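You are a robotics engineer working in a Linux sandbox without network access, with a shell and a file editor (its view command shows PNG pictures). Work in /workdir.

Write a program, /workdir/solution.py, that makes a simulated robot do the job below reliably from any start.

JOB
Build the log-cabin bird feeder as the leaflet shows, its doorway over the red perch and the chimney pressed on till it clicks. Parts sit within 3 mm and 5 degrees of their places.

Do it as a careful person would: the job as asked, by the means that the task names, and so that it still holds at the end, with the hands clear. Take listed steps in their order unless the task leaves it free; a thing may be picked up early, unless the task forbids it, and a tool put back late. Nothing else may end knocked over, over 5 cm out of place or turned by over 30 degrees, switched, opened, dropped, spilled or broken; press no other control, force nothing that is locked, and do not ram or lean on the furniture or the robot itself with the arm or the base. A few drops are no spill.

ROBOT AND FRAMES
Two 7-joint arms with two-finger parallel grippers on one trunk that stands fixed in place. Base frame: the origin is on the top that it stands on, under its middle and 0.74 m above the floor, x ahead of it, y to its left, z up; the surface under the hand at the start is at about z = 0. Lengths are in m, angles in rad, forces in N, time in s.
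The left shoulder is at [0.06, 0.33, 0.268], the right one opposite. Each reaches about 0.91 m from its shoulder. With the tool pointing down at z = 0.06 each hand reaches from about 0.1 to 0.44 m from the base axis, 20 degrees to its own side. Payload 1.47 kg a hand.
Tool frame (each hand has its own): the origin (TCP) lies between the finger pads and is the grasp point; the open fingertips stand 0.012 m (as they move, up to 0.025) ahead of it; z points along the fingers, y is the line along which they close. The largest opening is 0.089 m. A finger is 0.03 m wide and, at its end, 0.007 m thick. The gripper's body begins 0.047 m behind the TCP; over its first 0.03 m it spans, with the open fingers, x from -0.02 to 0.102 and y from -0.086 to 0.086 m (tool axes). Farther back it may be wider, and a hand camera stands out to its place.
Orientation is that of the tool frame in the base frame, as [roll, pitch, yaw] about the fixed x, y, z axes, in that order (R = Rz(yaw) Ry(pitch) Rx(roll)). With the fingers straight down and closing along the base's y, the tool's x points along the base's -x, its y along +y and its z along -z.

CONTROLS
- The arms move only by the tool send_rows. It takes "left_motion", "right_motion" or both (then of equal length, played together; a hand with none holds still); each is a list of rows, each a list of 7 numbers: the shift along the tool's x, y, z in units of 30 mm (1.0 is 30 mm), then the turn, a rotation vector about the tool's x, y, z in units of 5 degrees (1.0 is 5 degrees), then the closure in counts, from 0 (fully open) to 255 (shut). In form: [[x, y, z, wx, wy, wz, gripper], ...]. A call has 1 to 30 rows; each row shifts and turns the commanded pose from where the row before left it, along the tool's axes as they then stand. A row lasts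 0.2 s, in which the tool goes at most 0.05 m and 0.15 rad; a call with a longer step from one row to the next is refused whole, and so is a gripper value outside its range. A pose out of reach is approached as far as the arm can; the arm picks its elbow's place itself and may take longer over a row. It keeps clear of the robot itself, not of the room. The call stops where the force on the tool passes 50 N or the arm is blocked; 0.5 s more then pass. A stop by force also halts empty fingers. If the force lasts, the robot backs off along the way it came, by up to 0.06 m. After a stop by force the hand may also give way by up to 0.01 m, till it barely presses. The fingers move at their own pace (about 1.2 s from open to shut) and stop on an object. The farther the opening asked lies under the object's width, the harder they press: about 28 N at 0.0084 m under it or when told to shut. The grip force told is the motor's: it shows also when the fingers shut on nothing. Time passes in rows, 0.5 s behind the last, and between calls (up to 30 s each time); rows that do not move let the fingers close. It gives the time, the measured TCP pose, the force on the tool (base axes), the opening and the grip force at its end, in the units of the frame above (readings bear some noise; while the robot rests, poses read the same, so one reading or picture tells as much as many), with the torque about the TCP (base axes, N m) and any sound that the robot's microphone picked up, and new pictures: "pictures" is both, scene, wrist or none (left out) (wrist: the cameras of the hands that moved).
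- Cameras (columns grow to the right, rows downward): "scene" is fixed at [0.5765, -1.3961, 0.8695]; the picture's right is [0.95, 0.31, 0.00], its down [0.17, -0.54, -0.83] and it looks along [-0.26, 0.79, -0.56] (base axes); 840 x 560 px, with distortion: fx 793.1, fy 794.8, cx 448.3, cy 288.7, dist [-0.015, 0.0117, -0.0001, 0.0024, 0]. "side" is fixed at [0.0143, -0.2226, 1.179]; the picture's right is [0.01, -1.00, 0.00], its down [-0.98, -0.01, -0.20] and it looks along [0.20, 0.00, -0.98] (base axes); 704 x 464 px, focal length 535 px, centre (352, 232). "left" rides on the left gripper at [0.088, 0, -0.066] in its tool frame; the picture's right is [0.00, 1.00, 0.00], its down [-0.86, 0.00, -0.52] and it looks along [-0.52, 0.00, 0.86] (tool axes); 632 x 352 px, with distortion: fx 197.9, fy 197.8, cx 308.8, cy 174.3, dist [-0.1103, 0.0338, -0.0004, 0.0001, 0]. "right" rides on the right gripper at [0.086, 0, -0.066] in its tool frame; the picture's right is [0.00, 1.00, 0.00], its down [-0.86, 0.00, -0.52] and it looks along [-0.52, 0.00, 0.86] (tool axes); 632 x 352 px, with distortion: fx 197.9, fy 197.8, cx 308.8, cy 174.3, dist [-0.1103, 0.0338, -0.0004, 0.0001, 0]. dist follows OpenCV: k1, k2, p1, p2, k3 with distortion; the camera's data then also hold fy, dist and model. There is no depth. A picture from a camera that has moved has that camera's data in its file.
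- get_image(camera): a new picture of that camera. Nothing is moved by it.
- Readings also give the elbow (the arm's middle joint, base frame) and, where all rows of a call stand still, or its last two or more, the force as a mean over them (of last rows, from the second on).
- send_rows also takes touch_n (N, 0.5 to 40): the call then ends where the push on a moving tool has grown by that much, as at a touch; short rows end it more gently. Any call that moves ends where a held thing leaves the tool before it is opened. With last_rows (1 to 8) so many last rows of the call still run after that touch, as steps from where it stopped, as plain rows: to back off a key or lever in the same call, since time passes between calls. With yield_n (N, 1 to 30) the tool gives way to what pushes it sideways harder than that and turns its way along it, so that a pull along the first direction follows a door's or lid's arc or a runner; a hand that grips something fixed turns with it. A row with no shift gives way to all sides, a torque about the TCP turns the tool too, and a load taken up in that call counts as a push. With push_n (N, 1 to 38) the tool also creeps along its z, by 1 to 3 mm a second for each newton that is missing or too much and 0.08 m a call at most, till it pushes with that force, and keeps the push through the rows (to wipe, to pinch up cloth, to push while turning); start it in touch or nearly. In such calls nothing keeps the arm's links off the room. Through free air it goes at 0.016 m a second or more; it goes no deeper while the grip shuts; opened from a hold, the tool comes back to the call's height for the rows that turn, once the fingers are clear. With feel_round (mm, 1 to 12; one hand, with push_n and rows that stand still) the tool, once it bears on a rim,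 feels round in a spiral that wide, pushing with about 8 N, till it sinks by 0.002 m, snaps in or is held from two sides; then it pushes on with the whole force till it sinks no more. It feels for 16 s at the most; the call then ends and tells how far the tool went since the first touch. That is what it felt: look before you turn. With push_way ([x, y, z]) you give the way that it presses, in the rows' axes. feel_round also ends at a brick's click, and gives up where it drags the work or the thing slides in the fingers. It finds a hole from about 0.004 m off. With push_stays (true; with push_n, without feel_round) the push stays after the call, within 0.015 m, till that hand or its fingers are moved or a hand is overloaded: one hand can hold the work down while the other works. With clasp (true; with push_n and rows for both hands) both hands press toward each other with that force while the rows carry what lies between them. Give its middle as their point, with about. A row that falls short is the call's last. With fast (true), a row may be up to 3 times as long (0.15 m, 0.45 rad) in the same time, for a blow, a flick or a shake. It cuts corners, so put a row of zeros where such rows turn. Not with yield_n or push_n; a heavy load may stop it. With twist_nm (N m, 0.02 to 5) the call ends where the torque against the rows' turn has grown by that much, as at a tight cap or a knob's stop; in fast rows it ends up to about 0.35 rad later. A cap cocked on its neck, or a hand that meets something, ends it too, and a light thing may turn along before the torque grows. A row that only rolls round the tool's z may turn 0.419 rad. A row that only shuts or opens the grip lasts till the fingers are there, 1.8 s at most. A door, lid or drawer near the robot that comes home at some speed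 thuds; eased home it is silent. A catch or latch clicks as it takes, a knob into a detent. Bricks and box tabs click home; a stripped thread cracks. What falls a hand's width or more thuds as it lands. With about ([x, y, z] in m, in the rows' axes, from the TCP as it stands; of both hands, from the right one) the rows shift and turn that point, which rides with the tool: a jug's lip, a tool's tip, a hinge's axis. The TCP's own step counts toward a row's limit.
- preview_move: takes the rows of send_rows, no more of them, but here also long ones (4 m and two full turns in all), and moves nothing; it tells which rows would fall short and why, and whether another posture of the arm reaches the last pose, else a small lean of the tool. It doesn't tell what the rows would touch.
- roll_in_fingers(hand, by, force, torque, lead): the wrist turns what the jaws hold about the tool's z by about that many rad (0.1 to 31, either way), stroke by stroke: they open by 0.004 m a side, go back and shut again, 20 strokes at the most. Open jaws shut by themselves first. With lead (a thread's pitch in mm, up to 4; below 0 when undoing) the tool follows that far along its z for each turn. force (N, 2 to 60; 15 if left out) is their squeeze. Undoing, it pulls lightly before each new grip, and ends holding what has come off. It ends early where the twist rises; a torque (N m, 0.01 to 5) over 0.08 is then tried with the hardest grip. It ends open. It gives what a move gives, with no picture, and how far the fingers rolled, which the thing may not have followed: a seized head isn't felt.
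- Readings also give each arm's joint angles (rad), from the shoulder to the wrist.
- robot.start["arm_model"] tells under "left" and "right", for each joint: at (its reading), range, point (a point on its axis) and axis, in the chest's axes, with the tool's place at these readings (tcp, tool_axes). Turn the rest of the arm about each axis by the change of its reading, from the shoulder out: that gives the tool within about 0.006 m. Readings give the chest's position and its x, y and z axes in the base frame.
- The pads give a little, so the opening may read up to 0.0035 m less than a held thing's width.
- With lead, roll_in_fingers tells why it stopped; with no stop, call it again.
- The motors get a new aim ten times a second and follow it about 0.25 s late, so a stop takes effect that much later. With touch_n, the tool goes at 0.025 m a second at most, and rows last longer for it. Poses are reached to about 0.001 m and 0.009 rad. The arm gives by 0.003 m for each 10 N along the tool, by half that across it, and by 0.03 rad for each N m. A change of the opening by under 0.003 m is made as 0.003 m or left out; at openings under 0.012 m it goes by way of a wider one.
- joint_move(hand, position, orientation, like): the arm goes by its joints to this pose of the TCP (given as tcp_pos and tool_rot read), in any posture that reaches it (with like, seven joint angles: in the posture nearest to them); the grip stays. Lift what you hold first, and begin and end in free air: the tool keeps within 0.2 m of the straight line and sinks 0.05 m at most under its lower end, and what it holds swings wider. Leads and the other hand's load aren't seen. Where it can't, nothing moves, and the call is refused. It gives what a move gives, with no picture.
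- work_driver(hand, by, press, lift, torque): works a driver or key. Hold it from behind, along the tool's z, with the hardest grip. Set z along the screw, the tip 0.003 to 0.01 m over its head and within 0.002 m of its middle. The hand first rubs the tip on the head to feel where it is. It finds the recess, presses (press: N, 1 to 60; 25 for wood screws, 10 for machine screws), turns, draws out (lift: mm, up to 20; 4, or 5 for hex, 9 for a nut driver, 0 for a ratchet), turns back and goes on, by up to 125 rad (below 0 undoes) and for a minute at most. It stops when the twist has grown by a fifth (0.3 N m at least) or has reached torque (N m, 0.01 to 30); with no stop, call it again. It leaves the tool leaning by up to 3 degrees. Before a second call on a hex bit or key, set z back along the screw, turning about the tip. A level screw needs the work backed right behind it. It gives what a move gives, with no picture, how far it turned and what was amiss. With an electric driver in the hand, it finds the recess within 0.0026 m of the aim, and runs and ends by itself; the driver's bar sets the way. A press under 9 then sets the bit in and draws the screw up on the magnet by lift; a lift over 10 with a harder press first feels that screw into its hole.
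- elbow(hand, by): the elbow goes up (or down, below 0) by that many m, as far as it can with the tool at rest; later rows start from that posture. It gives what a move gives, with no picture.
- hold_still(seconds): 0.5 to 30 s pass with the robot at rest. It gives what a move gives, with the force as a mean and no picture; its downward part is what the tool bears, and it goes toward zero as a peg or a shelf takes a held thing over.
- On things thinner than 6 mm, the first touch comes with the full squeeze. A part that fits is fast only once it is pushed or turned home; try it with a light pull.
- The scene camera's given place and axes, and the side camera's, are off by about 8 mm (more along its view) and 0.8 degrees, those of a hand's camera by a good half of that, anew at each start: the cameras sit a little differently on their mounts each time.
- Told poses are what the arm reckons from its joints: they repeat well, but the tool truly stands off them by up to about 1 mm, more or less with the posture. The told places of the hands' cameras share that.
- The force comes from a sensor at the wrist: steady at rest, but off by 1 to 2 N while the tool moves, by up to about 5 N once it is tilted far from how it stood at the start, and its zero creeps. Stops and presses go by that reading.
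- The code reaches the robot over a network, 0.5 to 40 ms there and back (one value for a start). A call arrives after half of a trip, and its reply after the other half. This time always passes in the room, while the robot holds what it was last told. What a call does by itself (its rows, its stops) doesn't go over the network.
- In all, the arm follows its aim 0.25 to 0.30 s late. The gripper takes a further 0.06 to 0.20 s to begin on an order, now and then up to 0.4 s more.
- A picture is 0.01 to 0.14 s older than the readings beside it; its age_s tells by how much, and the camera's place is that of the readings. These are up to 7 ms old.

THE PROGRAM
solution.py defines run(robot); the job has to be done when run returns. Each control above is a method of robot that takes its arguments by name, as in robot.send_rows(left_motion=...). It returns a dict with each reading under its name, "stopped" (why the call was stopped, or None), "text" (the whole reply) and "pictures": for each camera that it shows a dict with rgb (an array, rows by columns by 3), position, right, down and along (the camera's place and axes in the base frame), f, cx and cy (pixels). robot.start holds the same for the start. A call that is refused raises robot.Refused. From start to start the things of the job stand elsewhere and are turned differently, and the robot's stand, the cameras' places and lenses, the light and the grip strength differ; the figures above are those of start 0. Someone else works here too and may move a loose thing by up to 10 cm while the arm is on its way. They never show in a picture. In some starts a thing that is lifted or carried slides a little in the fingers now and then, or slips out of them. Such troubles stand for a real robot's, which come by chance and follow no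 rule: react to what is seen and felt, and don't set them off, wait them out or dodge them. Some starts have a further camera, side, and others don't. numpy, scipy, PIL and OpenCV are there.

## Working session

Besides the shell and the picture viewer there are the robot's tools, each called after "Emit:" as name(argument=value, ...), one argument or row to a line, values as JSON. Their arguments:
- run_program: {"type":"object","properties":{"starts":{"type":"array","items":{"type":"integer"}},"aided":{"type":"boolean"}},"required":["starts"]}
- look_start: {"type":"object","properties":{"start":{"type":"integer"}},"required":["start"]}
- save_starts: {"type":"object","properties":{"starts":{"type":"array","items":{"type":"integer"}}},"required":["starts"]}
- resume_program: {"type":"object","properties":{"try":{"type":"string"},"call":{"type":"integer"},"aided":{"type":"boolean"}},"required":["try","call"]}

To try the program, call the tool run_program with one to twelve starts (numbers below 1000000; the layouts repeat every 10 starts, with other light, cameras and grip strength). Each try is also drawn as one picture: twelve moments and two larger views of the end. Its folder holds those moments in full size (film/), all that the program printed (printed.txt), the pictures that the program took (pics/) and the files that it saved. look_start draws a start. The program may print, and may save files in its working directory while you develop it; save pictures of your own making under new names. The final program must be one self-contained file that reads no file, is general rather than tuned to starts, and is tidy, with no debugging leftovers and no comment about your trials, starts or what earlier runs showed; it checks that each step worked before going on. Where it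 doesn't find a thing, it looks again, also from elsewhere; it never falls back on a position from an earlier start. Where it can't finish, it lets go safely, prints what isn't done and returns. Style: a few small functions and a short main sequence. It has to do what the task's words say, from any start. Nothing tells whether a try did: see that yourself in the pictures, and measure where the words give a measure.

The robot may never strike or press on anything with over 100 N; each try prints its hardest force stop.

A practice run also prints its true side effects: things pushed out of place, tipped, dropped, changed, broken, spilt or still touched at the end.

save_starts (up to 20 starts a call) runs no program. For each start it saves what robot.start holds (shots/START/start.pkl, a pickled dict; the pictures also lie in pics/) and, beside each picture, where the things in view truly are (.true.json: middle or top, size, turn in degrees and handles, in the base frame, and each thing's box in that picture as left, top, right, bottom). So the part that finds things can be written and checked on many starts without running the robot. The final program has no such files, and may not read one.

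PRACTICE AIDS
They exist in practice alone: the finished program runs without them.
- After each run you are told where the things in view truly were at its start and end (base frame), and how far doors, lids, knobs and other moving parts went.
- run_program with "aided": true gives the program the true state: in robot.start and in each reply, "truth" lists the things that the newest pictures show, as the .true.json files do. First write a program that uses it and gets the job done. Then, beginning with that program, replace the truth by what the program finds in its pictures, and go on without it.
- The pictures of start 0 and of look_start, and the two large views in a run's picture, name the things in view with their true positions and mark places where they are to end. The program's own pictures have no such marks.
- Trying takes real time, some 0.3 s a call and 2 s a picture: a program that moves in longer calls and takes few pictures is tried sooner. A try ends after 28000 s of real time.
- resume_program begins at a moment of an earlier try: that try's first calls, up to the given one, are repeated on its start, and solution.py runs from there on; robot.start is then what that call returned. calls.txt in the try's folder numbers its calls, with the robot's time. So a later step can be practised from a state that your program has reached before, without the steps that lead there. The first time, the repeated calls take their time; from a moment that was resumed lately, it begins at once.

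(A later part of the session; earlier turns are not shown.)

```bash
cd /workdir; cut -c1-210 runs/021*/log.txt | grep -vE "^  look" | sed -n 12,52p
```

```text
  24.6 l n20  p[0.3116, -0.305, 0.1921, 0.0, 0.016, 0.0106] F[-0.2, 0.0, -0.1] T[0.0, -0.02, -0.01] gap 0.0889 0.0   off [313.2, -41.6, 188.9] [14.7, -13.2, -89.1]
  seen [short log(238,-478,0,96) long log(308,-97,0,177) long log(293,-48,0,3) short log(200,-676,0,96) long log(269,14,0,179)] n=5
  28.3 l n20  p[0.3143, -0.3026, 0.1958, -0.042, 0.017, 0.0156] F[-0.3, 0.3, 0.1] T[-0.06, -0.04, -0.01] gap 0.0889 0.0   off [120.9, -14.3, 125.5] [14.6, -13.6, -86.7]
  seen [long log(308,-97,0,177) short log(237,-479,0,96) long log(293,-47,0,3) long log(269,15,0,179)] n=5
  31.9 l n20  p[0.3144, -0.3013, 0.1963, -0.051, 0.017, 0.0156] F[0.2, 0.0, -0.2] T[0.0, 0.03, -0.01] gap 0.0889 0.0   off [501.9, 65.6, 242.9] [14.5, -13.6, -86.2]
  seen [short log(238,-478,0,96) long log(308,-97,0,177) long log(293,-47,0,3) long log(269,15,0,179) short log(95,-602,0,58)] n=6
  35.6 l n20  p[0.3145, -0.3008, 0.1975, -0.061, 0.019, 0.0246] F[0.0, 0.1, -0.1] T[-0.01, 0.01, 0.0] gap 0.0889 0.1   off [215.2, -114.5, 152.9] [14.9, -14.0, -85.5]
  seen [short log(238,-478,0,96) long log(293,-47,0,3) long log(308,-97,0,177) short log(200,-676,0,96) long log(269,15,0,179) short log(96,-602,0,59)] n=6
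  39.3 l n16  p[0.3152, -0.2997, 0.1972, -0.068, 0.019, 0.0246] F[0.1, -0.1, 0.0] T[0.01, 0.02, -0.01] gap 0.0889 0.1   off [499.7, -15.2, 82.8] [2.0, -0.2, -86.1]
  42.2 r n14  p[0.29, -0.424, 0.2174, -1.569, 0.142, 0.0004] F[0.2, -0.4, 0.1] T[0.09, 0.03, -0.01] gap 0.0889 0.1   off [131.7, -25.3, -1.3] [0.0, -3.3, -0.1]
  43.2 r n6  p[0.29, -0.4244, 0.2176, -1.569, 0.14, 0.0004] F[0.1, -0.2, -0.2] T[0.05, 0.02, -0.01] gap 0.0889 0.0   off [132.1, 64.7, -1.4] [0.0, -3.4, -0.1]
  46.3 r n18  p[0.3101, -0.4085, 0.2092, -1.183, 0.084, 0.0066] F[0.3, -8.4, -3.0] T[0.56, -0.02, 0.02] gap 0.0889 0.1   off [5.4, 78.3, -19.2] [-2.5, 4.5, 67.7]
  47.3 r n14  p[0.3101, -0.4085, 0.2102, -1.181, 0.084, 0.0086] F[0.9, -9.9, -0.3] T[0.75, 0.04, 0.03] gap 0.0889 0.0   off [5.4, 218.3, -20.2] [-2.4, 4.5, 67.6]
  48.2 r n26  p[0.3106, -0.4079, 0.2154, -1.18, 0.074, 0.0226] F[-1.0, -8.0, 8.6] T[1.03, -0.05, 0.15] gap 0.0889 0.0   off [-155.1, 55.3, -41.1] [-11.6, 0.9, 139.8]
mount right [6.0, 0.2, -0.8] [0.3, 0.3, -0.2] floor [303.3, -262.4, 0.0] [0.0, 0.0, 0.0] [0.7468 2784]
  51.2 r n8  p[0.2886, -0.6149, 0.2827, -1.565, 0.236, -0.0106] F[0.0, -0.5, 0.0] T[0.1, 0.01, -0.02] gap 0.0889 0.1   off [-4.5, 1.4, -3.7] [-0.5, 2.1, -0.3]
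  seen [short log(93,-605,0,58) short log(235,-481,0,96) gable(408,-720,0,12) gable(415,-658,0,175) short log(198,-678,0,96) roof(373,-517,0,91)] n=9
  55.2 r n6  p[0.2908, -0.4697, 0.2799, -1.574, 0.197, 0.0006] F[0.1, -0.1, 0.3] T[0.05, 0.02, -0.01] gap 0.0889 0.1   off [-0.3, -0.8, 0.0] [-0.0, -0.2, 0.2]
  seen [short log(93,-605,0,58) gable(414,-657,0,175) short log(159,-419,0,78) short log(235,-481,0,96) roof(373,-517,0,92)] n=10
  59.9 r n8  p[0.1993, -0.6505, 0.2799, -1.572, 0.002, 0.0016] F[-0.2, -0.3, 0.3] T[0.05, -0.03, 0.01] gap 0.0889 0.1   off [0.5, 0.7, 0.1] [0.1, 0.1, 0.1]
  60.8 l n20  p[0.3157, -0.2988, 0.1985, -0.068, 0.019, 0.0246] F[0.1, 0.0, -0.3] T[0.01, 0.02, -0.01] gap 0.0889 0.0   off [452.4, -45.7, 225.3] [14.8, -14.0, -85.1]
  seen [short log(237,-478,0,96) long log(308,-97,0,177) long log(293,-47,0,3) long log(269,15,0,178) short log(95,-601,0,58)] n=10
  64.2 l n20  p[0.3157, -0.2974, 0.1999, -0.087, 0.023, 0.0316] F[-0.1, 0.2, -0.1] T[-0.03, -0.01, -0.01] gap 0.0889 0.0   off [308.2, -45.7, 179.2] [15.2, -14.2, -84.0]
  seen [short log(237,-478,0,96) long log(308,-97,0,177) long log(293,-48,0,3) long log(269,14,0,179)] n=10
  68.0 l n18  p[0.3164, -0.2964, 0.2004, -0.105, 0.023, 0.0316] F[-0.3, 0.0, 0.0] T[0.0, -0.04, -0.01] gap 0.0889 0.0   off [116.3, -16.4, 119.3] [15.0, -14.2, -83.0]
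  seen [short log(238,-478,0,96) long log(308,-97,0,177) long log(293,-47,0,3) long log(269,15,0,179) short log(95,-602,0,58)] n=10
  71.5 l n18  p[0.3169, -0.2947, 0.2015, -0.103, 0.023, 0.0316] F[0.0, 0.0, 0.0] T[0.0, 0.0, -0.01] gap 0.0889 0.0   off [497.2, 63.1, 236.0] [15.0, -14.2, -83.1]
  seen [short log(238,-478,0,96) long log(308,-97,0,177) long log(293,-47,0,3) long log(269,15,0,-1) short log(96,-602,0,58)] n=10
  75.3 l n18  p[0.317, -0.2939, 0.2027, -0.119, 0.024, 0.0396] F[0.1, 0.1, -0.1] T[-0.01, 0.02, 0.0] gap 0.0889 0.2   off [210.2, -117.0, 145.9] [15.3, -14.6, -82.1]
  seen [short log(238,-478,0,96) long log(293,-48,0,3) long log(309,-97,0,177) long log(269,15,0,179) short log(96,-602,0,58)] n=10
  preview [0.27, -0.277, 0.25, -3.48, 0.0, -0.0]  short: row 3, 4, 5, 6, 7, 8, 9, 10, 11, 12, 13, 14, 15, 16, 17, 18 (row 3: joint 4 at its end (1 is at the shoulder); short by 0.005 m and 0.209 rad; another po
  preview [0.317, -0.294, 0.25, -3.48, 0.2, 0.0]  short: row 3, 4, 5, 6, 7, 8, 9, 10, 11, 12, 13, 16, 17, 18 (row 3: joint 4 at its end (1 is at the shoulder); short by 0.003 m and 0.209 rad; no clear posture r
  preview [0.223, -0.261, 0.25, -3.48, -0.2, 0.0]  short: row 3, 4, 5, 6, 7, 8, 9, 10, 11, 12, 13, 14, 15, 16, 17, 18, 19 (row 3: joint 4 at its end (1 is at the shoulder); short by 0.006 m and 0.157 rad; anoth
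  preview [0.297, -0.34, 0.25, -1.98, 0.0, -0.0]  short: row 7, 8, 9, 10, 11 (row 7: the arm is stretched; short by 0.007 m and 0.157 rad; no clear posture reaches the last pose from here; it does with the tool
  preview [0.317, -0.294, 0.25, -1.98, 0.2, 0.0]  short: row 3, 4, 5, 6, 7, 8, 9, 10, 11, 12 (row 3: joint 4 at its end (1 is at the shoulder); short by 0.005 m and 0.175 rad; another posture of the arm reaches
  preview [0.277, -0.386, 0.25, -1.98, -0.2, 0.0]  short: row 3, 4, 5, 6, 7, 8, 9, 10, 11, 12 (row 3: the arm is stretched; short by 0.005 m and 0.07 rad; no clear posture reaches the last pose from here)
  preview [0.363, -0.312, 0.25, -0.38, 0.0, -0.0]  short: row 2, 3 (row 2: the arm is stretched; short by 0.005 m and 0.017 rad; no clear posture reaches the last pose from here; it does with the tool turned by
  preview [0.317, -0.294, 0.25, -0.38, 0.2, 0.0]  short: row 2, 3, 4 (row 2: joint 4 at its end (1 is at the shoulder); short by 0.007 m and 0.052 rad; another posture of the arm reaches the last pose)
  preview [0.41, -0.331, 0.25, -0.38, -0.2, 0.0]  short: row 2, 3, 4 (row 2: the arm is stretched; short by 0.018 m and 0.052 rad; no clear posture reaches the last pose from here)
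  preview [0.339, -0.249, 0.25, 1.12, 0.0, -0.0]  short: row 3, 4, 5, 6, 7, 8 (row 3: joint 4 at its end (1 is at the shoulder); short by 0.007 m and 0.105 rad; another posture of the arm reaches the last pose)
  preview [0.317, -0.294, 0.25, 1.12, 0.2, 0.0]  short: row 6, 7, 8, 9 (row 6: the arm is stretched; short by 0.003 m and 0.052 rad; no clear posture reaches the last pose from here; it does with the tool turne
```

```bash
cd /workdir; ls; wc -l dev/*.py; ls runs | tail -5; head -30 runs/021*/log.txt
```

```text
dev
pics
runs
shots
solution.py
start0
v
   167 dev/arm.py
    79 dev/ba.py
    26 dev/ba2.py
    12 dev/ba3.py
    11 dev/build.py
    23 dev/cam.py
    19 dev/comp.py
    26 dev/d1.py
     8 dev/d2.py
    27 dev/d3.py
    16 dev/d4.py
    15 dev/d5.py
    20 dev/d6.py
    11 dev/d7.py
    26 dev/d8.py
    38 dev/dbg.py
    22 dev/e1.py
     4 dev/ed.py
   614 dev/job.py
     8 dev/jt.py
    11 dev/lay.py
    17 dev/leaf.py
    19 dev/load.py
    14 dev/mont.py
   326 dev/parts.py
     4 dev/show.py
    14 dev/st.py
    26 dev/t1.py
    12 dev/t2.py
    36 dev/t3.py
    29 dev/t4.py
    21 dev/t5.py
    20 dev/t6.py
    12 dev/t7.py
    17 dev/t8.py
   114 dev/trace.py
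   290 dev/vis.py
    51 dev/xlib.py
  2205 total
017_start3
018_start4
019_start4
020_start8
021_start8
  4.2 r n18  p[0.2002, -0.6501, 0.2796, -1.569, 0.0, 0.0004] F[0.2, -0.1, -0.2] T[0.0, 0.03, 0.0] gap 0.0889 0.0   off [0.1, -0.2, 0.4] [0.0, -0.0, -0.1]
  8.7 l n20  p[0.2996, -0.1497, 0.28, -1.569, 0.302, -0.0016] F[0.4, 0.0, 0.0] T[0.0, 0.07, -0.01] gap 0.0889 0.0   off [-0.3, 0.4, -0.1] [-0.1, 0.1, -0.1]
  look#0 left
 first [304.2, -268.7, 0.0] [0.0, 0.0, -0.1] [0.7010 582]
  11.2 l n8  p[0.271, -0.2761, 0.2057, -1.574, 0.216, 0.0036] F[0.0, 0.1, -0.6] T[-0.03, 0.01, 0.0] gap 0.0889 0.0   off [-23.9, -6.8, -20.9] [0.2, 0.9, 0.2]
  look#1 left
  13.0 l n6  p[0.3547, -0.3037, 0.189, -1.571, 0.203, -0.0056] F[0.1, 0.1, 0.0] T[-0.01, 0.01, 0.0] gap 0.0889 0.1   off [-0.2, -0.5, 1.0] [-0.3, 0.2, 0.0]
  look#2 left
  17.2 l n18  p[0.3063, -0.3313, 0.1883, -0.096, 0.014, -0.0066] F[0.2, -0.2, 0.2] T[0.03, 0.02, 0.0] gap 0.0889 0.0   off [2.1, -7.4, 1.7] [-0.4, 0.8, 5.5]
  look#3 left
  18.2 l n6  p[0.3082, -0.3105, 0.1886, -0.08, 0.005, -0.0056] F[0.1, -0.4, -1.1] T[0.05, 0.01, -0.01] gap 0.0889 0.1   off [4.0, 111.8, 1.4] [-0.3, 0.3, 4.6]
  look#4 left
  19.4 l n16  p[0.3108, -0.3075, 0.191, 0.019, 0.012, 0.0016] F[-0.3, 0.0, 0.0] T[-0.01, -0.04, 0.0] gap 0.0889 0.1   off [-53.8, 23.8, -6.4] [-3.9, -4.3, 71.6]
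  look#5 left
mount left [0.3, 6.1, 7.1] [-0.1, -0.1, -0.0] floor [304.7, -260.2, 0.0] [0.0, 0.0, -0.3] [0.7987 2667]
  21.1 l n20  p[0.3111, -0.3065, 0.1909, 0.01, 0.012, 0.0016] F[0.2, -0.1, 0.0] T[0.01, 0.04, -0.01] gap 0.0889 0.0   off [457.5, -41.1, 234.8] [14.2, -13.0, -89.7]
  look#6 left
  seen [short log(238,-478,0,96) long log(293,-48,0,3) long log(308,-98,0,177) long log(269,14,0,179)] n=4
  24.6 l n20  p[0.3116, -0.305, 0.1921, 0.0, 0.016, 0.0106] F[-0.2, 0.0, -0.1] T[0.0, -0.02, -0.01] gap 0.0889 0.0   off [313.2, -41.6, 188.9] [14.7, -13.2, -89.1]
  look#7 left
  seen [short log(238,-478,0,96) long log(308,-97,0,177) long log(293,-48,0,3) short log(200,-676,0,96) long log(269,14,0,179)] n=5
  28.3 l n20  p[0.3143, -0.3026, 0.1958, -0.042, 0.017, 0.0156] F[-0.3, 0.3, 0.1] T[-0.06, -0.04, -0.01] gap 0.0889 0.0   off [120.9, -14.3, 125.5] [14.6, -13.6, -86.7]
  look#8 left
  seen [long log(308,-97,0,177) short log(237,-479,0,96) long log(293,-47,0,3) long log(269,15,0,179)] n=5
  31.9 l n20  p[0.3144, -0.3013, 0.1963, -0.051, 0.017, 0.0156] F[0.2, 0.0, -0.2] T[0.0, 0.03, -0.01] gap 0.0889 0.0   off [501.9, 65.6, 242.9] [14.5, -13.6, -86.2]
  look#9 left
  seen [short log(238,-478,0,96) long log(308,-97,0,177) long log(293,-47,0,3) long log(269,15,0,179) short log(95,-602,0,58)] n=6
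  35.6 l n20  p[0.3145, -0.3008, 0.1975, -0.061, 0.019, 0.0246] F[0.0, 0.1, -0.1] T[-0.01, 0.01, 0.0] gap 0.0889 0.1   off [215.2, -114.5, 152.9] [14.9, -14.0, -85.5]
  look#10 left
  seen [short log(238,-478,0,96) long log(293,-47,0,3) long log(308,-97,0,177) short log(200,-676,0,96) long log(269,15,0,179) short log(96,-602,0,59)] n=6
```

```bash
cd /workdir/dev; cat arm.py
```

```text
from parts import *  # DEV


# ---------------------------------------------------------------- the arms

OPEN = 0.0888
SHOULDERS = {"left": (0.06, 0.33), "right": (0.06, -0.33)}


class Trouble(Exception):
    """Something that keeps the job from being finished."""


class Dropped(Exception):
    """The load has left the fingers."""


def tool(x, y, z, heading, tilt=0.0, lean=0.0):
    """A tool pose with the fingers down and the camera side toward heading, raised by tilt."""
    return frame((x, y, z), Rotation.from_euler("ZYX", (heading, -tilt, np.pi + lean)).as_rotvec())


def raised(pose, by):
    return flat(0, 0, by) @ pose


def wrapped(angle):
    return (angle + np.pi) % (2 * np.pi) - np.pi


def fingertip(gap):
    """How far the fingertips stand ahead of the TCP."""
    return 0.055 * np.cos(np.arcsin((gap / 2 - 0.009) / 0.055)) - 0.03


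def gripper(gap):
    """The fingers, their links and the body, as solids in the tool's frame."""
    inner, tip = gap / 2, fingertip(gap)
    finger = ((inner, tip), (inner + 0.007, tip), (inner + 0.013, tip - 0.013), (inner + 0.013, tip - 0.04), (inner, tip - 0.04))
    links = ((inner, tip - 0.04), (inner + 0.016, tip - 0.035), (inner + 0.049, tip - 0.062), (0.05, -0.075), (0.014, -0.055))
    jaws = [prism([(side * y, z) for y, z in section], (-0.016, 0.016)) for section in (finger, links) for side in (-1, 1)]
    return *jaws, np.vstack([box((-0.024, 0.024), (-0.04, 0.04), [-0.047]), box((-0.033, 0.033), (-0.05, 0.05), (-0.09, -0.2))])


@lru_cache
def hiding_hand(millimetres):
    """What the hand's own camera can't see through, at that opening."""
    return Shape(*gripper(millimetres / 1000), spacing=1)


@lru_cache
def whole_hand(millimetres):
    """The hand with its camera and wrist, at that opening."""
    side = ((0.073, -0.074), (0.102, -0.06), (0.11, -0.08), (0.085, -0.09))
    camera = np.array([(x, y, z) for x, z in side for y in (-0.022, 0.022)])
    plug, wrist = box((-0.051, -0.03), (-0.016, 0.016), (-0.113, -0.079)), box((-0.05, 0.05), (-0.05, 0.05), (-0.3, -0.16))
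    return Shape(*gripper(millimetres / 1000), camera, plug, wrist, spacing=0.006)


def hand(gap):
    return whole_hand(round(1000 * min(gap, OPEN)))


class Arm:
    def __init__(self, robot, side):
        self.robot, self.side, self.reply = robot, side, robot.start
        self.shoulder = np.array(SHOULDERS[side])
        self.aim, self.closure, self.mount = self.pose, 0, np.eye(4)
        self.heard_snap, self.failed_grips = False, 0
        self.load, self.width = None, 0.0  # the part in the hand, posed in the tool's frame, and its width there

    def read(self, name):
        return self.reply[f"{self.side}_{name}"]

    @property
    def pose(self):
        return frame(self.read("tcp_pos"), Rotation.from_euler("xyz", self.read("tool_rot")).as_rotvec())

    @property
    def gap(self):
        return self.read("finger_gap")

    def angles(self, pose):
        """The arguments of tool() for a pose, with the heading that winds the wrist least."""
        outward = np.arctan2(*(pose[:2, 3] - self.shoulder)[::-1])
        heading = outward + wrapped(yaw_of(pose) - outward)
        return np.array([*pose[:3, 3], heading, np.arcsin(pose[2, 0]), np.arctan2(-pose[2, 1], -pose[2, 2])])

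    def between(self, start, end, step):
        """Poses at most a step apart along the straight way, the last one at its end."""
        a, b = self.angles(start), self.angles(end)
        count = int(max(norm((b - a)[:3]), np.abs(b - a)[3:].sum() / 3) / step) + 1
        return [tool(*values) for values in np.linspace(a, b, count + 1)[1:]]

    def rows(self, poses, step):
        way = [self.aim]
        for pose in poses:
            way += self.between(way[-1], pose, step)
        moves = [inv(a) @ b for a, b in zip(way, way[1:])]
        return [[*map(float, move[:3, 3] / 0.03), *map(float, turn_of(move) / np.radians(5)), self.closure] for move in moves]

    def send(self, rows, **options):
        SABOTAGE(self, rows, options)  # DEV
        self.reply = self.robot.send_rows(**{f"{self.side}_motion": rows}, **options)
        self.heard_snap |= bool(re.search("heard:.*(snap|click)", self.reply["text"]))
        TRACE("send", self, len(rows), options)  # DEV
        if self.load and (self.gap < self.width - 0.006 or "left the tool" in (self.reply["stopped"] or "")):
            self.aim, self.load = self.pose, None
            raise Dropped

    def move(self, *poses, step=0.04, **options):
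        """Goes through the poses; tells whether it got to the last one."""
        rows = self.rows(poses, step)
        for first in range(0, len(rows), 30):
            self.send(rows[first:first + 30], **options)
            if self.reply["stopped"]:
                self.aim = self.pose
                return False
        off = inv(poses[-1]) @ self.pose
        TRACE("off", self, off)  # DEV
        arrived = norm(off[:3, 3]) < 0.004 and norm(turn_of(off)) < 0.04
        self.aim = poses[-1] @ frame(0.4 * off[:3, 3], 0.4 * turn_of(off)) if arrived else self.pose
        return arrived

    def creep(self, pose, force=4):
        """Goes gently up or down to a pose; tells how far above it a touch ended that."""
        if not self.move(pose, step=0.005, touch_n=force):
            self.aim = raised(pose, self.pose[2, 3] - pose[2, 3])
        return self.pose[2, 3] - pose[2, 3]

    def reaches(self, *poses):
        wrist = norm(apply(poses[-1], (0, 0, -0.247))[:2] - self.shoulder)
        winding = wrapped(yaw_of(poses[-1]) - np.arctan2(*(poses[-1][:2, 3] - self.shoulder)[::-1]))
        rows = self.rows(poses, 0.2)
        if wrist < 0.19 or abs(winding) > 2.8 or len(rows) > 30:
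            return False
        verdict = self.robot.preview_move(**{f"{self.side}_motion": rows})["text"]
        TRACE("preview", self.angles(poses[-1]).round(3), verdict)  # DEV
        return "fall short" not in verdict

    @property
    def cramped(self):
        """Whether the wrist has folded over or the shoulder is wound far round."""
        joints = self.read("joint angles")
        return joints[5] < 0 or abs(joints[4]) > 1.6 or abs(joints[2]) > 1.8

    def unwind(self, pose):
        """Goes by the joints to a pose in free air, in a posture like the one at the start."""
        with suppress(self.robot.Refused):
            self.reply = self.robot.joint_move(hand=self.side, position=pose[:3, 3].tolist(),
                                               orientation=Rotation.from_matrix(pose[:3, :3]).as_euler("xyz").tolist(),
                                               like=list(self.robot.start[f"{self.side}_joint angles"]))
            self.aim = self.pose
            TRACE("send", self, 0, "UNWIND " + str(self.read("joint angles")))  # DEV

    def set_gap(self, gap):
        self.load = None
        self.closure = int(round(255 * (1 - min(gap, OPEN) / OPEN)))
        self.send([[0] * 6 + [self.closure]])

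    def look(self, parts=()):
        """A picture from the hand's camera, in which the hand and these parts may hide things."""
        reply = self.robot.get_image(camera=self.side)
        blockers = [(hiding_hand(round(1000 * self.gap)), self.pose, 0.003)]
        TRACE("look", self, parts, reply)  # DEV
        blockers += [(part.kind.shape, part.pose, 0.002) for part in parts]
        return View(reply["pictures"][self.side], self.mount, blockers)
```

```bash
cd /workdir/dev; sed -n 1,420p job.py
```

```text
from arm import *  # DEV


# ---------------------------------------------------------------- the bench

PARKED = {"left": tool(0.3, 0.2, 0.28, -np.pi / 2), "right": tool(0.2, -0.65, 0.28, -np.pi / 2)}
ROBOT_BODY = Shape(round_body(0, 0, (0.047, 0), (0.047, 0.07)), box((-0.1, 0.07), (-0.03, 0.03), (0.06, 0.11)),
                   *(round_body(x, y, (0.065, 0), (0.065, 0.3)) for x, y in SHOULDERS.values()), spacing=0.02)
CELLS = box(np.arange(-0.2, 0.8, 0.01), np.arange(-1.0, 0.6, 0.01), [0])
HANDY_HEADING = -0.4
GRASP_ROOM, RELEASE_ROOM = 0.012, 0.008


def clearance(shape, pose, others):
    """About how near a shape comes to the others, each a (shape, pose); below zero where they meet."""
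    nearest = 0.1
    for other, place in others:
        if norm(place[:2, 3] - pose[:2, 3]) < 0.4 or other is ROBOT_BODY:
            between = inv(place) @ pose
            nearest = min(nearest, other.distance(apply(between, shape.points)).min(),
                          shape.distance(apply(inv(between), other.points)).min())
    return nearest


class Bench:
    """The arms, and what is known about the things on the table."""

    def __init__(self, robot):
        self.arms = {side: Arm(robot, side) for side in SHOULDERS}
        self.floor, self.loose, self.seated = None, [], []  # seated parts are posed in the floor's frame
        self.lost = None                                    # where a part was last, if it has to be found again
        self.clear = np.zeros(len(CELLS), bool)             # the cells seen to be table, with at most known parts on it

    @property
    def building(self):
        if self.floor is None:
            return []
        return [Part(FLOOR, self.floor)] + [Part(part.kind, self.floor @ part.pose) for part in self.seated]

    def empty(self, seats):
        return [seat for seat in seats if not any(part.pose is seat for part in self.seated)]

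    def spare(self, kind):
        return [part for part in self.loose if part.kind is kind]

    def obstacles(self):
        return [(ROBOT_BODY, np.eye(4))] + [(part.kind.shape, part.pose) for part in self.loose + self.building]

    def table_room(self, points):
        """How far each point lies inside the stretch seen to be table or known parts; below zero outside it."""
        clear = self.clear.reshape(100, 160)
        row, column = np.rint((points - CELLS[0])[:, :2] / 0.01).astype(int).T
        return 0.01 * (distance_transform_edt(clear) - distance_transform_edt(~clear))[row.clip(0, 99), column.clip(0, 159)]

    def unknown(self, points):
        """The share of the points that lie over or next to anything but table and known parts."""
        return (self.table_room(points) < 0.021).sum() / max(len(points), 1)

    def awkwardness(self, pose, gap):
        """How poorly a pose suits the hand: for want of room there and on the way up, or for its heading."""
        points = apply(pose, hand(gap).points)
        if points[:, 2].min() < 0:
            return np.inf
        room = min(clearance(hand(gap), raised(pose, by), self.obstacles()) for by in (0, 0.02))
        if room < -0.002:
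            return np.inf
        unknown = self.unknown(points[points[:, 2] < 0.14])
        return 100 * max(0, 0.005 - room) + 3 * unknown + 0.05 * abs(wrapped(yaw_of(pose) - HANDY_HEADING))

    def above(self, arm, pose, room=0.02):
        """The pose over this one in which the hand and its load pass over everything."""
        top = max([PEG_TOP] + [part.points[:, 2].max() for part in self.building + self.loose])
        points = np.vstack([hand(arm.gap).points, arm.load.points]) if arm.load else hand(0.03).points
        return raised(pose, max(0, top + room - apply(pose, points)[:, 2].min()))

    def way(self, arm, pose):
        """Poses that lead up, over everything and wide of the robot's body, and down to a pose."""
        start, end = self.above(arm, arm.aim), self.above(arm, pose)
        across = [self.above(arm, step) for step in arm.between(start, end, 0.075)]
        for step, post in product(across, (*SHOULDERS.values(), (0, 0))):
            keep = min(0.26, *(norm(last[:2, 3] - post) + norm(last[:2, 3] - step[:2, 3]) / 2 for last in (start, end)))
            step[:2, 3] = post + (step[:2, 3] - post) * max(1, keep / norm(step[:2, 3] - post))
        return [start, *across, pose]

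    def travel(self, arm, pose):
        return arm.move(*self.way(arm, pose))

    def easiest(self, arm, options):
        """Of options that begin with a cost and a tool pose, the cheapest in reach."""
        usable = sorted((option for option in options if option[0] < np.inf), key=lambda option: option[0])
        return next((option for option in usable if arm.reaches(*self.way(arm, option[1]))), None)

    def park(self, but=None):
        for side, arm in self.arms.items():
            if side != but and norm(arm.pose[:3, 3] - PARKED[side][:3, 3]) > 0.01:
                self.travel(arm, PARKED[side])

    def straighten(self, arm):
        """Gets an empty arm out of a cramped posture, high over its parking place."""
        if arm.cramped:
            TRACE("cramped", arm.read("joint angles"))  # DEV
            home = raised(PARKED[arm.side], 0.07)
            self.travel(arm, home)
            arm.move(raised(arm.aim, home[2, 3] - arm.aim[2, 3]))
            arm.unwind(home)

    def use(self, side):
        self.park(but=side)
        return self.arms[side]

    def note(self, view, kinds=LOOSE_KINDS, middle=None, radius=0.36):
        """Brings the list of loose parts up to date with a view."""
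        middle = view.pose[:2, 3] if middle is None else middle
        fixed = self.building + [part for part in self.loose if not part.stands]
        seen = [part for part in find(view, kinds, middle, radius) if not any(part.overlaps(other) for other in fixed)]
        others = [seen_again(view, old) for old in self.loose if not any(old.overlaps(new) for new in seen)]
        self.loose = seen + [part for part in others if part]
        self.clear |= view.likeness("table", CELLS) > 0.7
        for part in seen + self.building[:1]:
            self.clear |= part.distance(CELLS + (0, 0, 0.01)) < 0.04
        TRACE("seen", seen, self.loose)  # DEV


# ---------------------------------------------------------------- looking

LOOKOUTS = {
    "left": [tool(x, y, 0.28, -np.pi / 2, 0.3) for x, y in ((0.27, 0.2), (0.27, 0.05), (0.3, -0.15), (0.38, 0.25), (0.2, -0.05))],
    "right": [tool(x, y, 0.28, -np.pi / 2, 0.2) for x, y in ((0.29, -0.62), (0.29, -0.47), (0.3, -0.25), (0.15, -0.65), (0.4, -0.68))],
}
ROUND_THE_FLOOR = [tool(x, y, 0.19, heading, tilt) for x, y, heading, tilt in (
    (-0.04, -0.035, -np.pi / 2, 0.2), (0.05, -0.035, -np.pi / 2, 0.2), (0, -0.07, 0, 0), (0, 0.07, 0, 0), (0, 0.02, 1.27, 0.1))]
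SEARCH_SPOTS = box((0.17, 0.42), np.arange(-0.75, 0.3, 0.25), [0])[:, :2]


def find_floor(bench):
    arm = bench.use("left")
    for lookout in LOOKOUTS["left"][2:] + LOOKOUTS["left"][:2]:
        bench.travel(arm, lookout)
        view = arm.look()
        for guess in islice(candidates(view, FLOOR, view.pose[:2, 3], 0.36), 4):
            pose = fit([view], FLOOR.shape, guess, sliding(0.01, 0.1), sweep=4)
            TRACE("first", pose, support([view], FLOOR.shape, pose))  # DEV
            if support([view], FLOOR.shape, pose)[0] > 0.3:
                bench.floor = pose
                return
    raise Trouble("the feeder's floor was not found")


def calibrate(bench, arm):
    """Measures the floor's pose and the hand camera's mount from views all round."""
    for _ in range(2):
        views = []
        for pose in ROUND_THE_FLOOR:
            bench.travel(arm, flat(*bench.floor[:2, 3]) @ pose)
            views.append(arm.look())
        arm.mount, bench.floor = fit_mount(views, FLOOR.shape, bench.floor)
        TRACE("mount", arm, bench.floor, support(views, FLOOR.shape, bench.floor))  # DEV
        if support(views, FLOOR.shape, bench.floor)[0] > 0.55:
            return
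    raise Trouble("the feeder's floor could not be measured")


def survey(bench, arm, needs):
    """Looks over the arm's side of the table till it knows of as many parts of each kind as it needs."""
    for count, lookout in enumerate(LOOKOUTS[arm.side]):
        bench.travel(arm, lookout)
        bench.note(arm.look(bench.building))
        if count and all(len(bench.spare(kind)) >= needs.count(kind) for kind in needs):
            return


def measure_building(bench, views):
    """Follows the building, which stands loose and may have been shifted."""
    solids = [apply(part.pose, solid) for part in bench.seated for solid in part.kind.shape.solids]
    shape = Shape(*FLOOR.shape.solids, *solids, spacing=0.006)
    if support(views, shape, bench.floor)[1] < 100:
        return
    shifts = sorted(box(spread(0.09, 7), spread(0.09, 7), (-0.2, 0, 0.2)), key=lambda shift: norm(shift * (1, 1, 0.1)))
    for x, y, yaw in shifts:
        guess = bench.floor @ flat(x, y, 0, yaw)
        fits = fit(views, shape, guess, sliding(0.003, 0.02)), fit(views, shape, guess, sliding(0.02, 0.2), sweep=14)
        shares = [support(views, shape, pose)[0] + bonus for pose, bonus in zip(fits, (0.03, 0))]
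        TRACE("floor", inv(bench.floor) @ fits[np.argmax(shares)], (max(shares), np.argmax(shares)))  # DEV
        if max(shares) > 0.5:
            bench.floor = fits[np.argmax(shares)]
            return
    raise Trouble("the building can't be made out any more")


def measure_load(arm, view):
    """Measures how the load lies in the fingers, where it may have slid."""
    shape, guess = arm.load.kind.shape, arm.pose @ arm.load.pose
    still = fit([view], shape, guess, (0.001, 0.001, 0.0003, 0.005, 0.01, 0.01), sweep=0, axes=arm.pose)
    slid = fit([view], shape, guess, (0.006, 0.001, 0.005, 0.02, 0.08, 0.02), sweep=10, axes=arm.pose)
    TRACE("wide", arm.load.kind, inv(guess) @ slid, support([view], shape, slid))  # DEV
    TRACE("hold", arm.load.kind, inv(guess) @ still, support([view], shape, still), still)  # DEV
    pose = slid if support([view], shape, slid)[0] > support([view], shape, still)[0] + 0.15 else still
    if pose is slid: TRACE("SLID")  # DEV
    arm.load.pose = inv(arm.pose) @ pose
    view.blockers.append((shape, pose, 0.002))


def sits(bench, part, seat):
    """Whether a part, as seen, is in a seat."""
    place = bench.floor @ seat
    askew = abs(np.sin(yaw_of(part.pose) - yaw_of(place))) if part.kind.period else 0
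    return norm(part.pose[:3, 3] - place[:3, 3]) < 0.004 and part.kind.tipped(part.pose) < 0.15 and askew < 0.06


def look_around(bench, arm, middle):
    """Views of a place from the sides that the arm can get to."""
    outward, views = np.arctan2(*(middle - arm.shoulder)[::-1]), []
    for heading in outward + np.array((-2.3, -0.8, 0.8, 2.3)):
        bench.straighten(arm)
        poses = [flat(*middle, 0, heading) @ tool(shift, 0, 0.25, 0, tilt) for shift, tilt in ((0.05, 0), (0, 0.2), (0.1, -0.2))]
        pose = bench.easiest(arm, [(0, bench.above(arm, pose, 0.03)) for pose in poses])
        if pose and bench.travel(arm, pose[1]):
            views.append(arm.look())
    return views


def search_around(bench, arm, kind, middle):
    """The parts of a kind around a place that aren't known yet, however they lie."""
    views = look_around(bench, arm, middle)
    if len(views) < 2:
        return []
    if norm(middle - bench.floor[:2, 3]) < 0.25:
        measure_building(bench, views)
    for view in views:
        view.blockers += [(part.kind.shape, part.pose, 0.001) for part in bench.building]
        bench.note(view, [other for other in LOOSE_KINDS if other is not kind], middle, 0.2)
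    for view in views:
        view.blockers += [(part.kind.shape, part.pose, 0.001) for part in bench.loose]
    TRACE("search", kind, middle, len(views), bench)  # DEV
    found = find_fallen(views, kind, bench.building + bench.loose, middle, lambda points: bench.table_room(points) > -0.04)
    for part in found: TRACE("found", kind, part.pose, kind.tipped(part.pose), support(views, kind.shape, part.pose))  # DEV
    return found


def search(bench, arm, kind, seats):
    """Finds a part again: first around where it was last, then all over the table."""
    for middle in (bench.lost, *sorted(SEARCH_SPOTS, key=lambda spot: norm(spot - bench.lost))):
        found = search_around(bench, arm, kind, middle)
        if found and not found[0].stands and norm(found[0].place - middle) > 0.08:
            found = search_around(bench, arm, kind, found[0].place) or found
        wanted = sum(len(bench.empty(places)) for other, _, places in STEPS if other is kind) - len(bench.spare(kind))
        for part in found[:max(wanted, 1)]:
            seat = next((seat for seat in bench.empty(seats) if sits(bench, part, seat)), None)
            if seat is None:
                bench.loose.append(part)
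            else:
                bench.seated.append(Part(kind, seat))
        if found:
            break
    bench.lost = None
    if bench.empty(seats) and not bench.spare(kind):
        raise Trouble(f"no {kind.name} was found")


# ---------------------------------------------------------------- picking up

ROLLING_GAP = 0.04
PINCH_TILTS = (0, -0.25, 0.25, -0.45, 0.5, 0.8, 1.1)
ATTITUDES = np.array([tool(0, 0, 0, 0, tilt) for tilt in np.arange(-0.5, 1.11, 0.05)])


def easiest_seat(bench, arm, load, width, seats):
    """The (cost, tool pose, seat, seat turned to suit) that is easiest to get to with a load; None if none is."""
    poses = [(bench.floor @ turned @ inv(load.pose), seat, turned) for seat in seats for turned in turned_alike(load.kind, seat)]
    return bench.easiest(arm, [(bench.awkwardness(pose, width + RELEASE_ROOM), pose, *rest) for pose, *rest in poses])


def usual_grasp(bench, arm, kind, seats):
    """The (part, tool pose) for taking a standing part; one that also suits a seat, if there is any."""
    fallback = None
    for shift, height, tilt in kind.grasps:
        grasp = tool(shift, 0, height, 0, tilt)
        poses = [(turned @ grasp, part) for part in bench.spare(kind) for turned in turned_alike(kind, part.pose)]
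        best = bench.easiest(arm, [(bench.awkwardness(pose, kind.width + GRASP_ROOM) + norm(part.place - bench.floor[:2, 3]), pose, part)
                                   for pose, part in poses])
        if best and easiest_seat(bench, arm, Part(kind, inv(grasp)), kind.width, seats):
            return best[2], best[1]
        fallback = fallback or (best and (best[2], best[1]))
    return fallback


def best_attitude(load, width):
    """The (cost, tool pose over the origin) that sets a load down most nearly upright and with the least fall."""
    points = np.vstack([hand(width + RELEASE_ROOM).points, load.points])
    heights = -(ATTITUDES[:, 2, :3] @ points.T).min(1)
    cores = ATTITUDES[:, 2, :3] @ apply(load.pose, (0, 0, load.kind.core)) + heights
    costs = [load.kind.tipped(attitude @ load.pose) for attitude in ATTITUDES] + 40 * cores * (load.kind not in (GABLE, ROOF))
    return costs.min(), raised(ATTITUDES[costs.argmin()], heights[costs.argmin()])


def pinches(part):
    """The (tool pose, width) of each way to pinch a part across its length, or across its axis if it is round."""
    kind = part.kind
    axis = part.pose[:3, 0 if kind.period else 2]
    headings = np.arctan2(axis[1], axis[0]) + np.arange(0, 2 * np.pi, np.pi if abs(axis[2]) < 0.9 else np.pi / 8)
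    shifts = spread(0.06, 7) if kind in (LONG_LOG, SHORT_LOG) else (0,)
    for shift, heading, tilt, depth in product(shifts, headings, PINCH_TILTS, (0.006, 0.001)):
        pose = tool(*apply(part.pose, (shift, 0, kind.core)), heading, tilt)
        x, y, z = apply(inv(pose), part.points).T
        between = y[(np.abs(x) < 0.016) & (z < depth)]
        width = np.ptp(between)
        if width < OPEN - GRASP_ROOM:
            yield pose @ frame((0.007 * np.sin(tilt), between.min() + width / 2, depth - fingertip(width))), width, \
                0.2 * abs(tilt) + 2 * abs(shift) - 30 * depth


def hover(bench, arm, pose, gap):
    """Brings the hand over a pose, with the fingers that far apart."""
    bench.travel(arm, bench.above(arm, pose))
    arm.set_gap(gap)


def seen_in_fingers(bench, arm, part):
    """The pose of a part that has just been gripped; None if its ends aren't where they were."""
    view, shape = arm.look(bench.building), part.kind.shape
    pose = fit([view], shape, part.pose, sliding(0.003, 0.03) if part.stands else (0.003,) * 3 + (0.05,) * 3)
    TRACE("near", part.kind, inv(part.pose) @ pose, support([view], shape.crosswise(), pose), pose)  # DEV
    if part.stands and part.kind.period and support([view], shape.crosswise(), pose)[0] < 0.5 - 0.1 * arm.failed_grips:
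        return None
    return pose


def grip(bench, arm, part, pose, width):
    """Takes a part from above with the tool in that pose; tells whether the fingers then hold it."""
    TRACE("grip", part, arm.angles(pose).round(3), width)  # DEV
    arm.move(raised(pose, 0.07 if part.stands else 0.1))
    bench.loose.remove(part)
    if arm.creep(pose) < 0.003:
        arm.set_gap(0)
        seen = seen_in_fingers(bench, arm, part) if abs(arm.gap - width) < (0.0028 if part.stands else 0.008) else None
        if seen is not None:
            arm.load, arm.width, arm.failed_grips = Part(part.kind, inv(arm.pose) @ seen), arm.gap, 0
            return True
        arm.set_gap(width + GRASP_ROOM)
    TRACE("NOGRIP")  # DEV
    bench.lost = part.place
    arm.failed_grips += 1
    return False


def take(bench, arm, kind, seats):
    """Tries to pick up a standing part, after a last look at it; tells whether it is in the hand."""
    choice = usual_grasp(bench, arm, kind, seats)
    if not choice:
        return rescue(bench, arm, bench.spare(kind)[0], seats)
    part, pose = choice
    TRACE("grasp", part, arm.angles(pose).round(3))  # DEV
    hover(bench, arm, pose, kind.width + GRASP_ROOM)
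    bench.note(arm.look(bench.building), middle=part.place, radius=0.16)
    for now in bench.spare(kind):
        if norm(now.place - part.place) < 0.008:
            turn = np.arctan(np.tan(yaw_of(now.pose) - yaw_of(part.pose))) if kind.period else 0
            return grip(bench, arm, now, flat(*now.place, 0, turn) @ flat(*-part.place) @ pose, kind.width)
    TRACE("MOVED")  # DEV
    return False


def roll_flat(bench, arm, log):
    """Rolls a log that lies on its edge under the fingertips, which stand just too high to touch it once it is flat.

    Tells whether the log lies so that this can be done."""
    if log.points[:, 2].max() > 0.029:
        return False
    middle, options = apply(log.pose, (0, 0, log.kind.core))[:2], []
    others = [(shape, pose) for shape, pose in bench.obstacles() if pose is not log.pose]
    for heading, way in product(yaw_of(log.pose) + np.array((-np.pi / 2, np.pi / 2)), (-1, 1)):
        across = way * np.array((np.cos(heading), np.sin(heading)))
        start, end = (tool(*middle + reach * across, 0.0227 + fingertip(ROLLING_GAP), heading) for reach in (-0.009, 0.04))
        rolled = [flat(*reach * across) @ log.pose for reach in (0.012, 0.024)]
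        if min(clearance(log.kind.shape, pose, others) for pose in rolled) > 0.002:
            cost = sum(bench.awkwardness(pose, ROLLING_GAP) for pose in (start, end)) + across @ log.pose[:2, 2]
            options.append((cost + 3 * bench.unknown(apply(rolled[1], log.kind.shape.points)), start, end))
    best = bench.easiest(arm, options)
    if best:
        TRACE("roll", log.pose, arm.angles(best[1]).round(3), arm.angles(best[2]).round(3))  # DEV
        hover(bench, arm, best[1], ROLLING_GAP)
        arm.move(raised(best[1], 0.03))
        if arm.creep(best[1], 15) < 0.006:
            arm.move(best[2], step=0.005, touch_n=20)
        bench.loose.remove(log)
        bench.lost = middle
    return bool(best)


def rescue(bench, arm, part, seats):
    """Picks up a part that lies awkwardly and stands it up on the table; tells whether it is in the hand instead.

    A gable that lies flat can't be stood up there, so it is kept in the hand for its seat."""
    options = []
    for pose, width, cost in pinches(part):
        load = Part(part.kind, inv(pose) @ part.pose)
        options.append((cost + best_attitude(load, width)[0] + bench.awkwardness(pose, width + GRASP_ROOM), pose, width, load))
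    direct = part.kind is GABLE and bench.easiest(arm, [
        option for option in options if option[0] < np.inf and option[2] > 0.06 and easiest_seat(bench, arm, option[3], option[2], seats)])
    best = direct or bench.easiest(arm, options)
    if not best:
        raise Trouble(f"the {part.kind.name} lies where it can't be picked up")
    hover(bench, arm, best[1], best[2] + GRASP_ROOM)
    if not grip(bench, arm, part, *best[1:3]):
        return False
    arm.creep(raised(arm.aim, 0.03), 10)
    if not direct:
        set_down(bench, arm)
    return bool(direct)


# ---------------------------------------------------------------- putting down

NUDGES = [(reach * np.cos(way), reach * np.sin(way)) for reach in (0.0012, 0.0022) for way in np.radians((180, 0, 120, 300, 240, 60))]


def sink(arm, goal, forces=(4, 6, 6, 8, 8, 8)):
    """Lowers the load for as long as it keeps going; tells how far above the goal it stays."""
    left = np.inf
    for force in forces:
```

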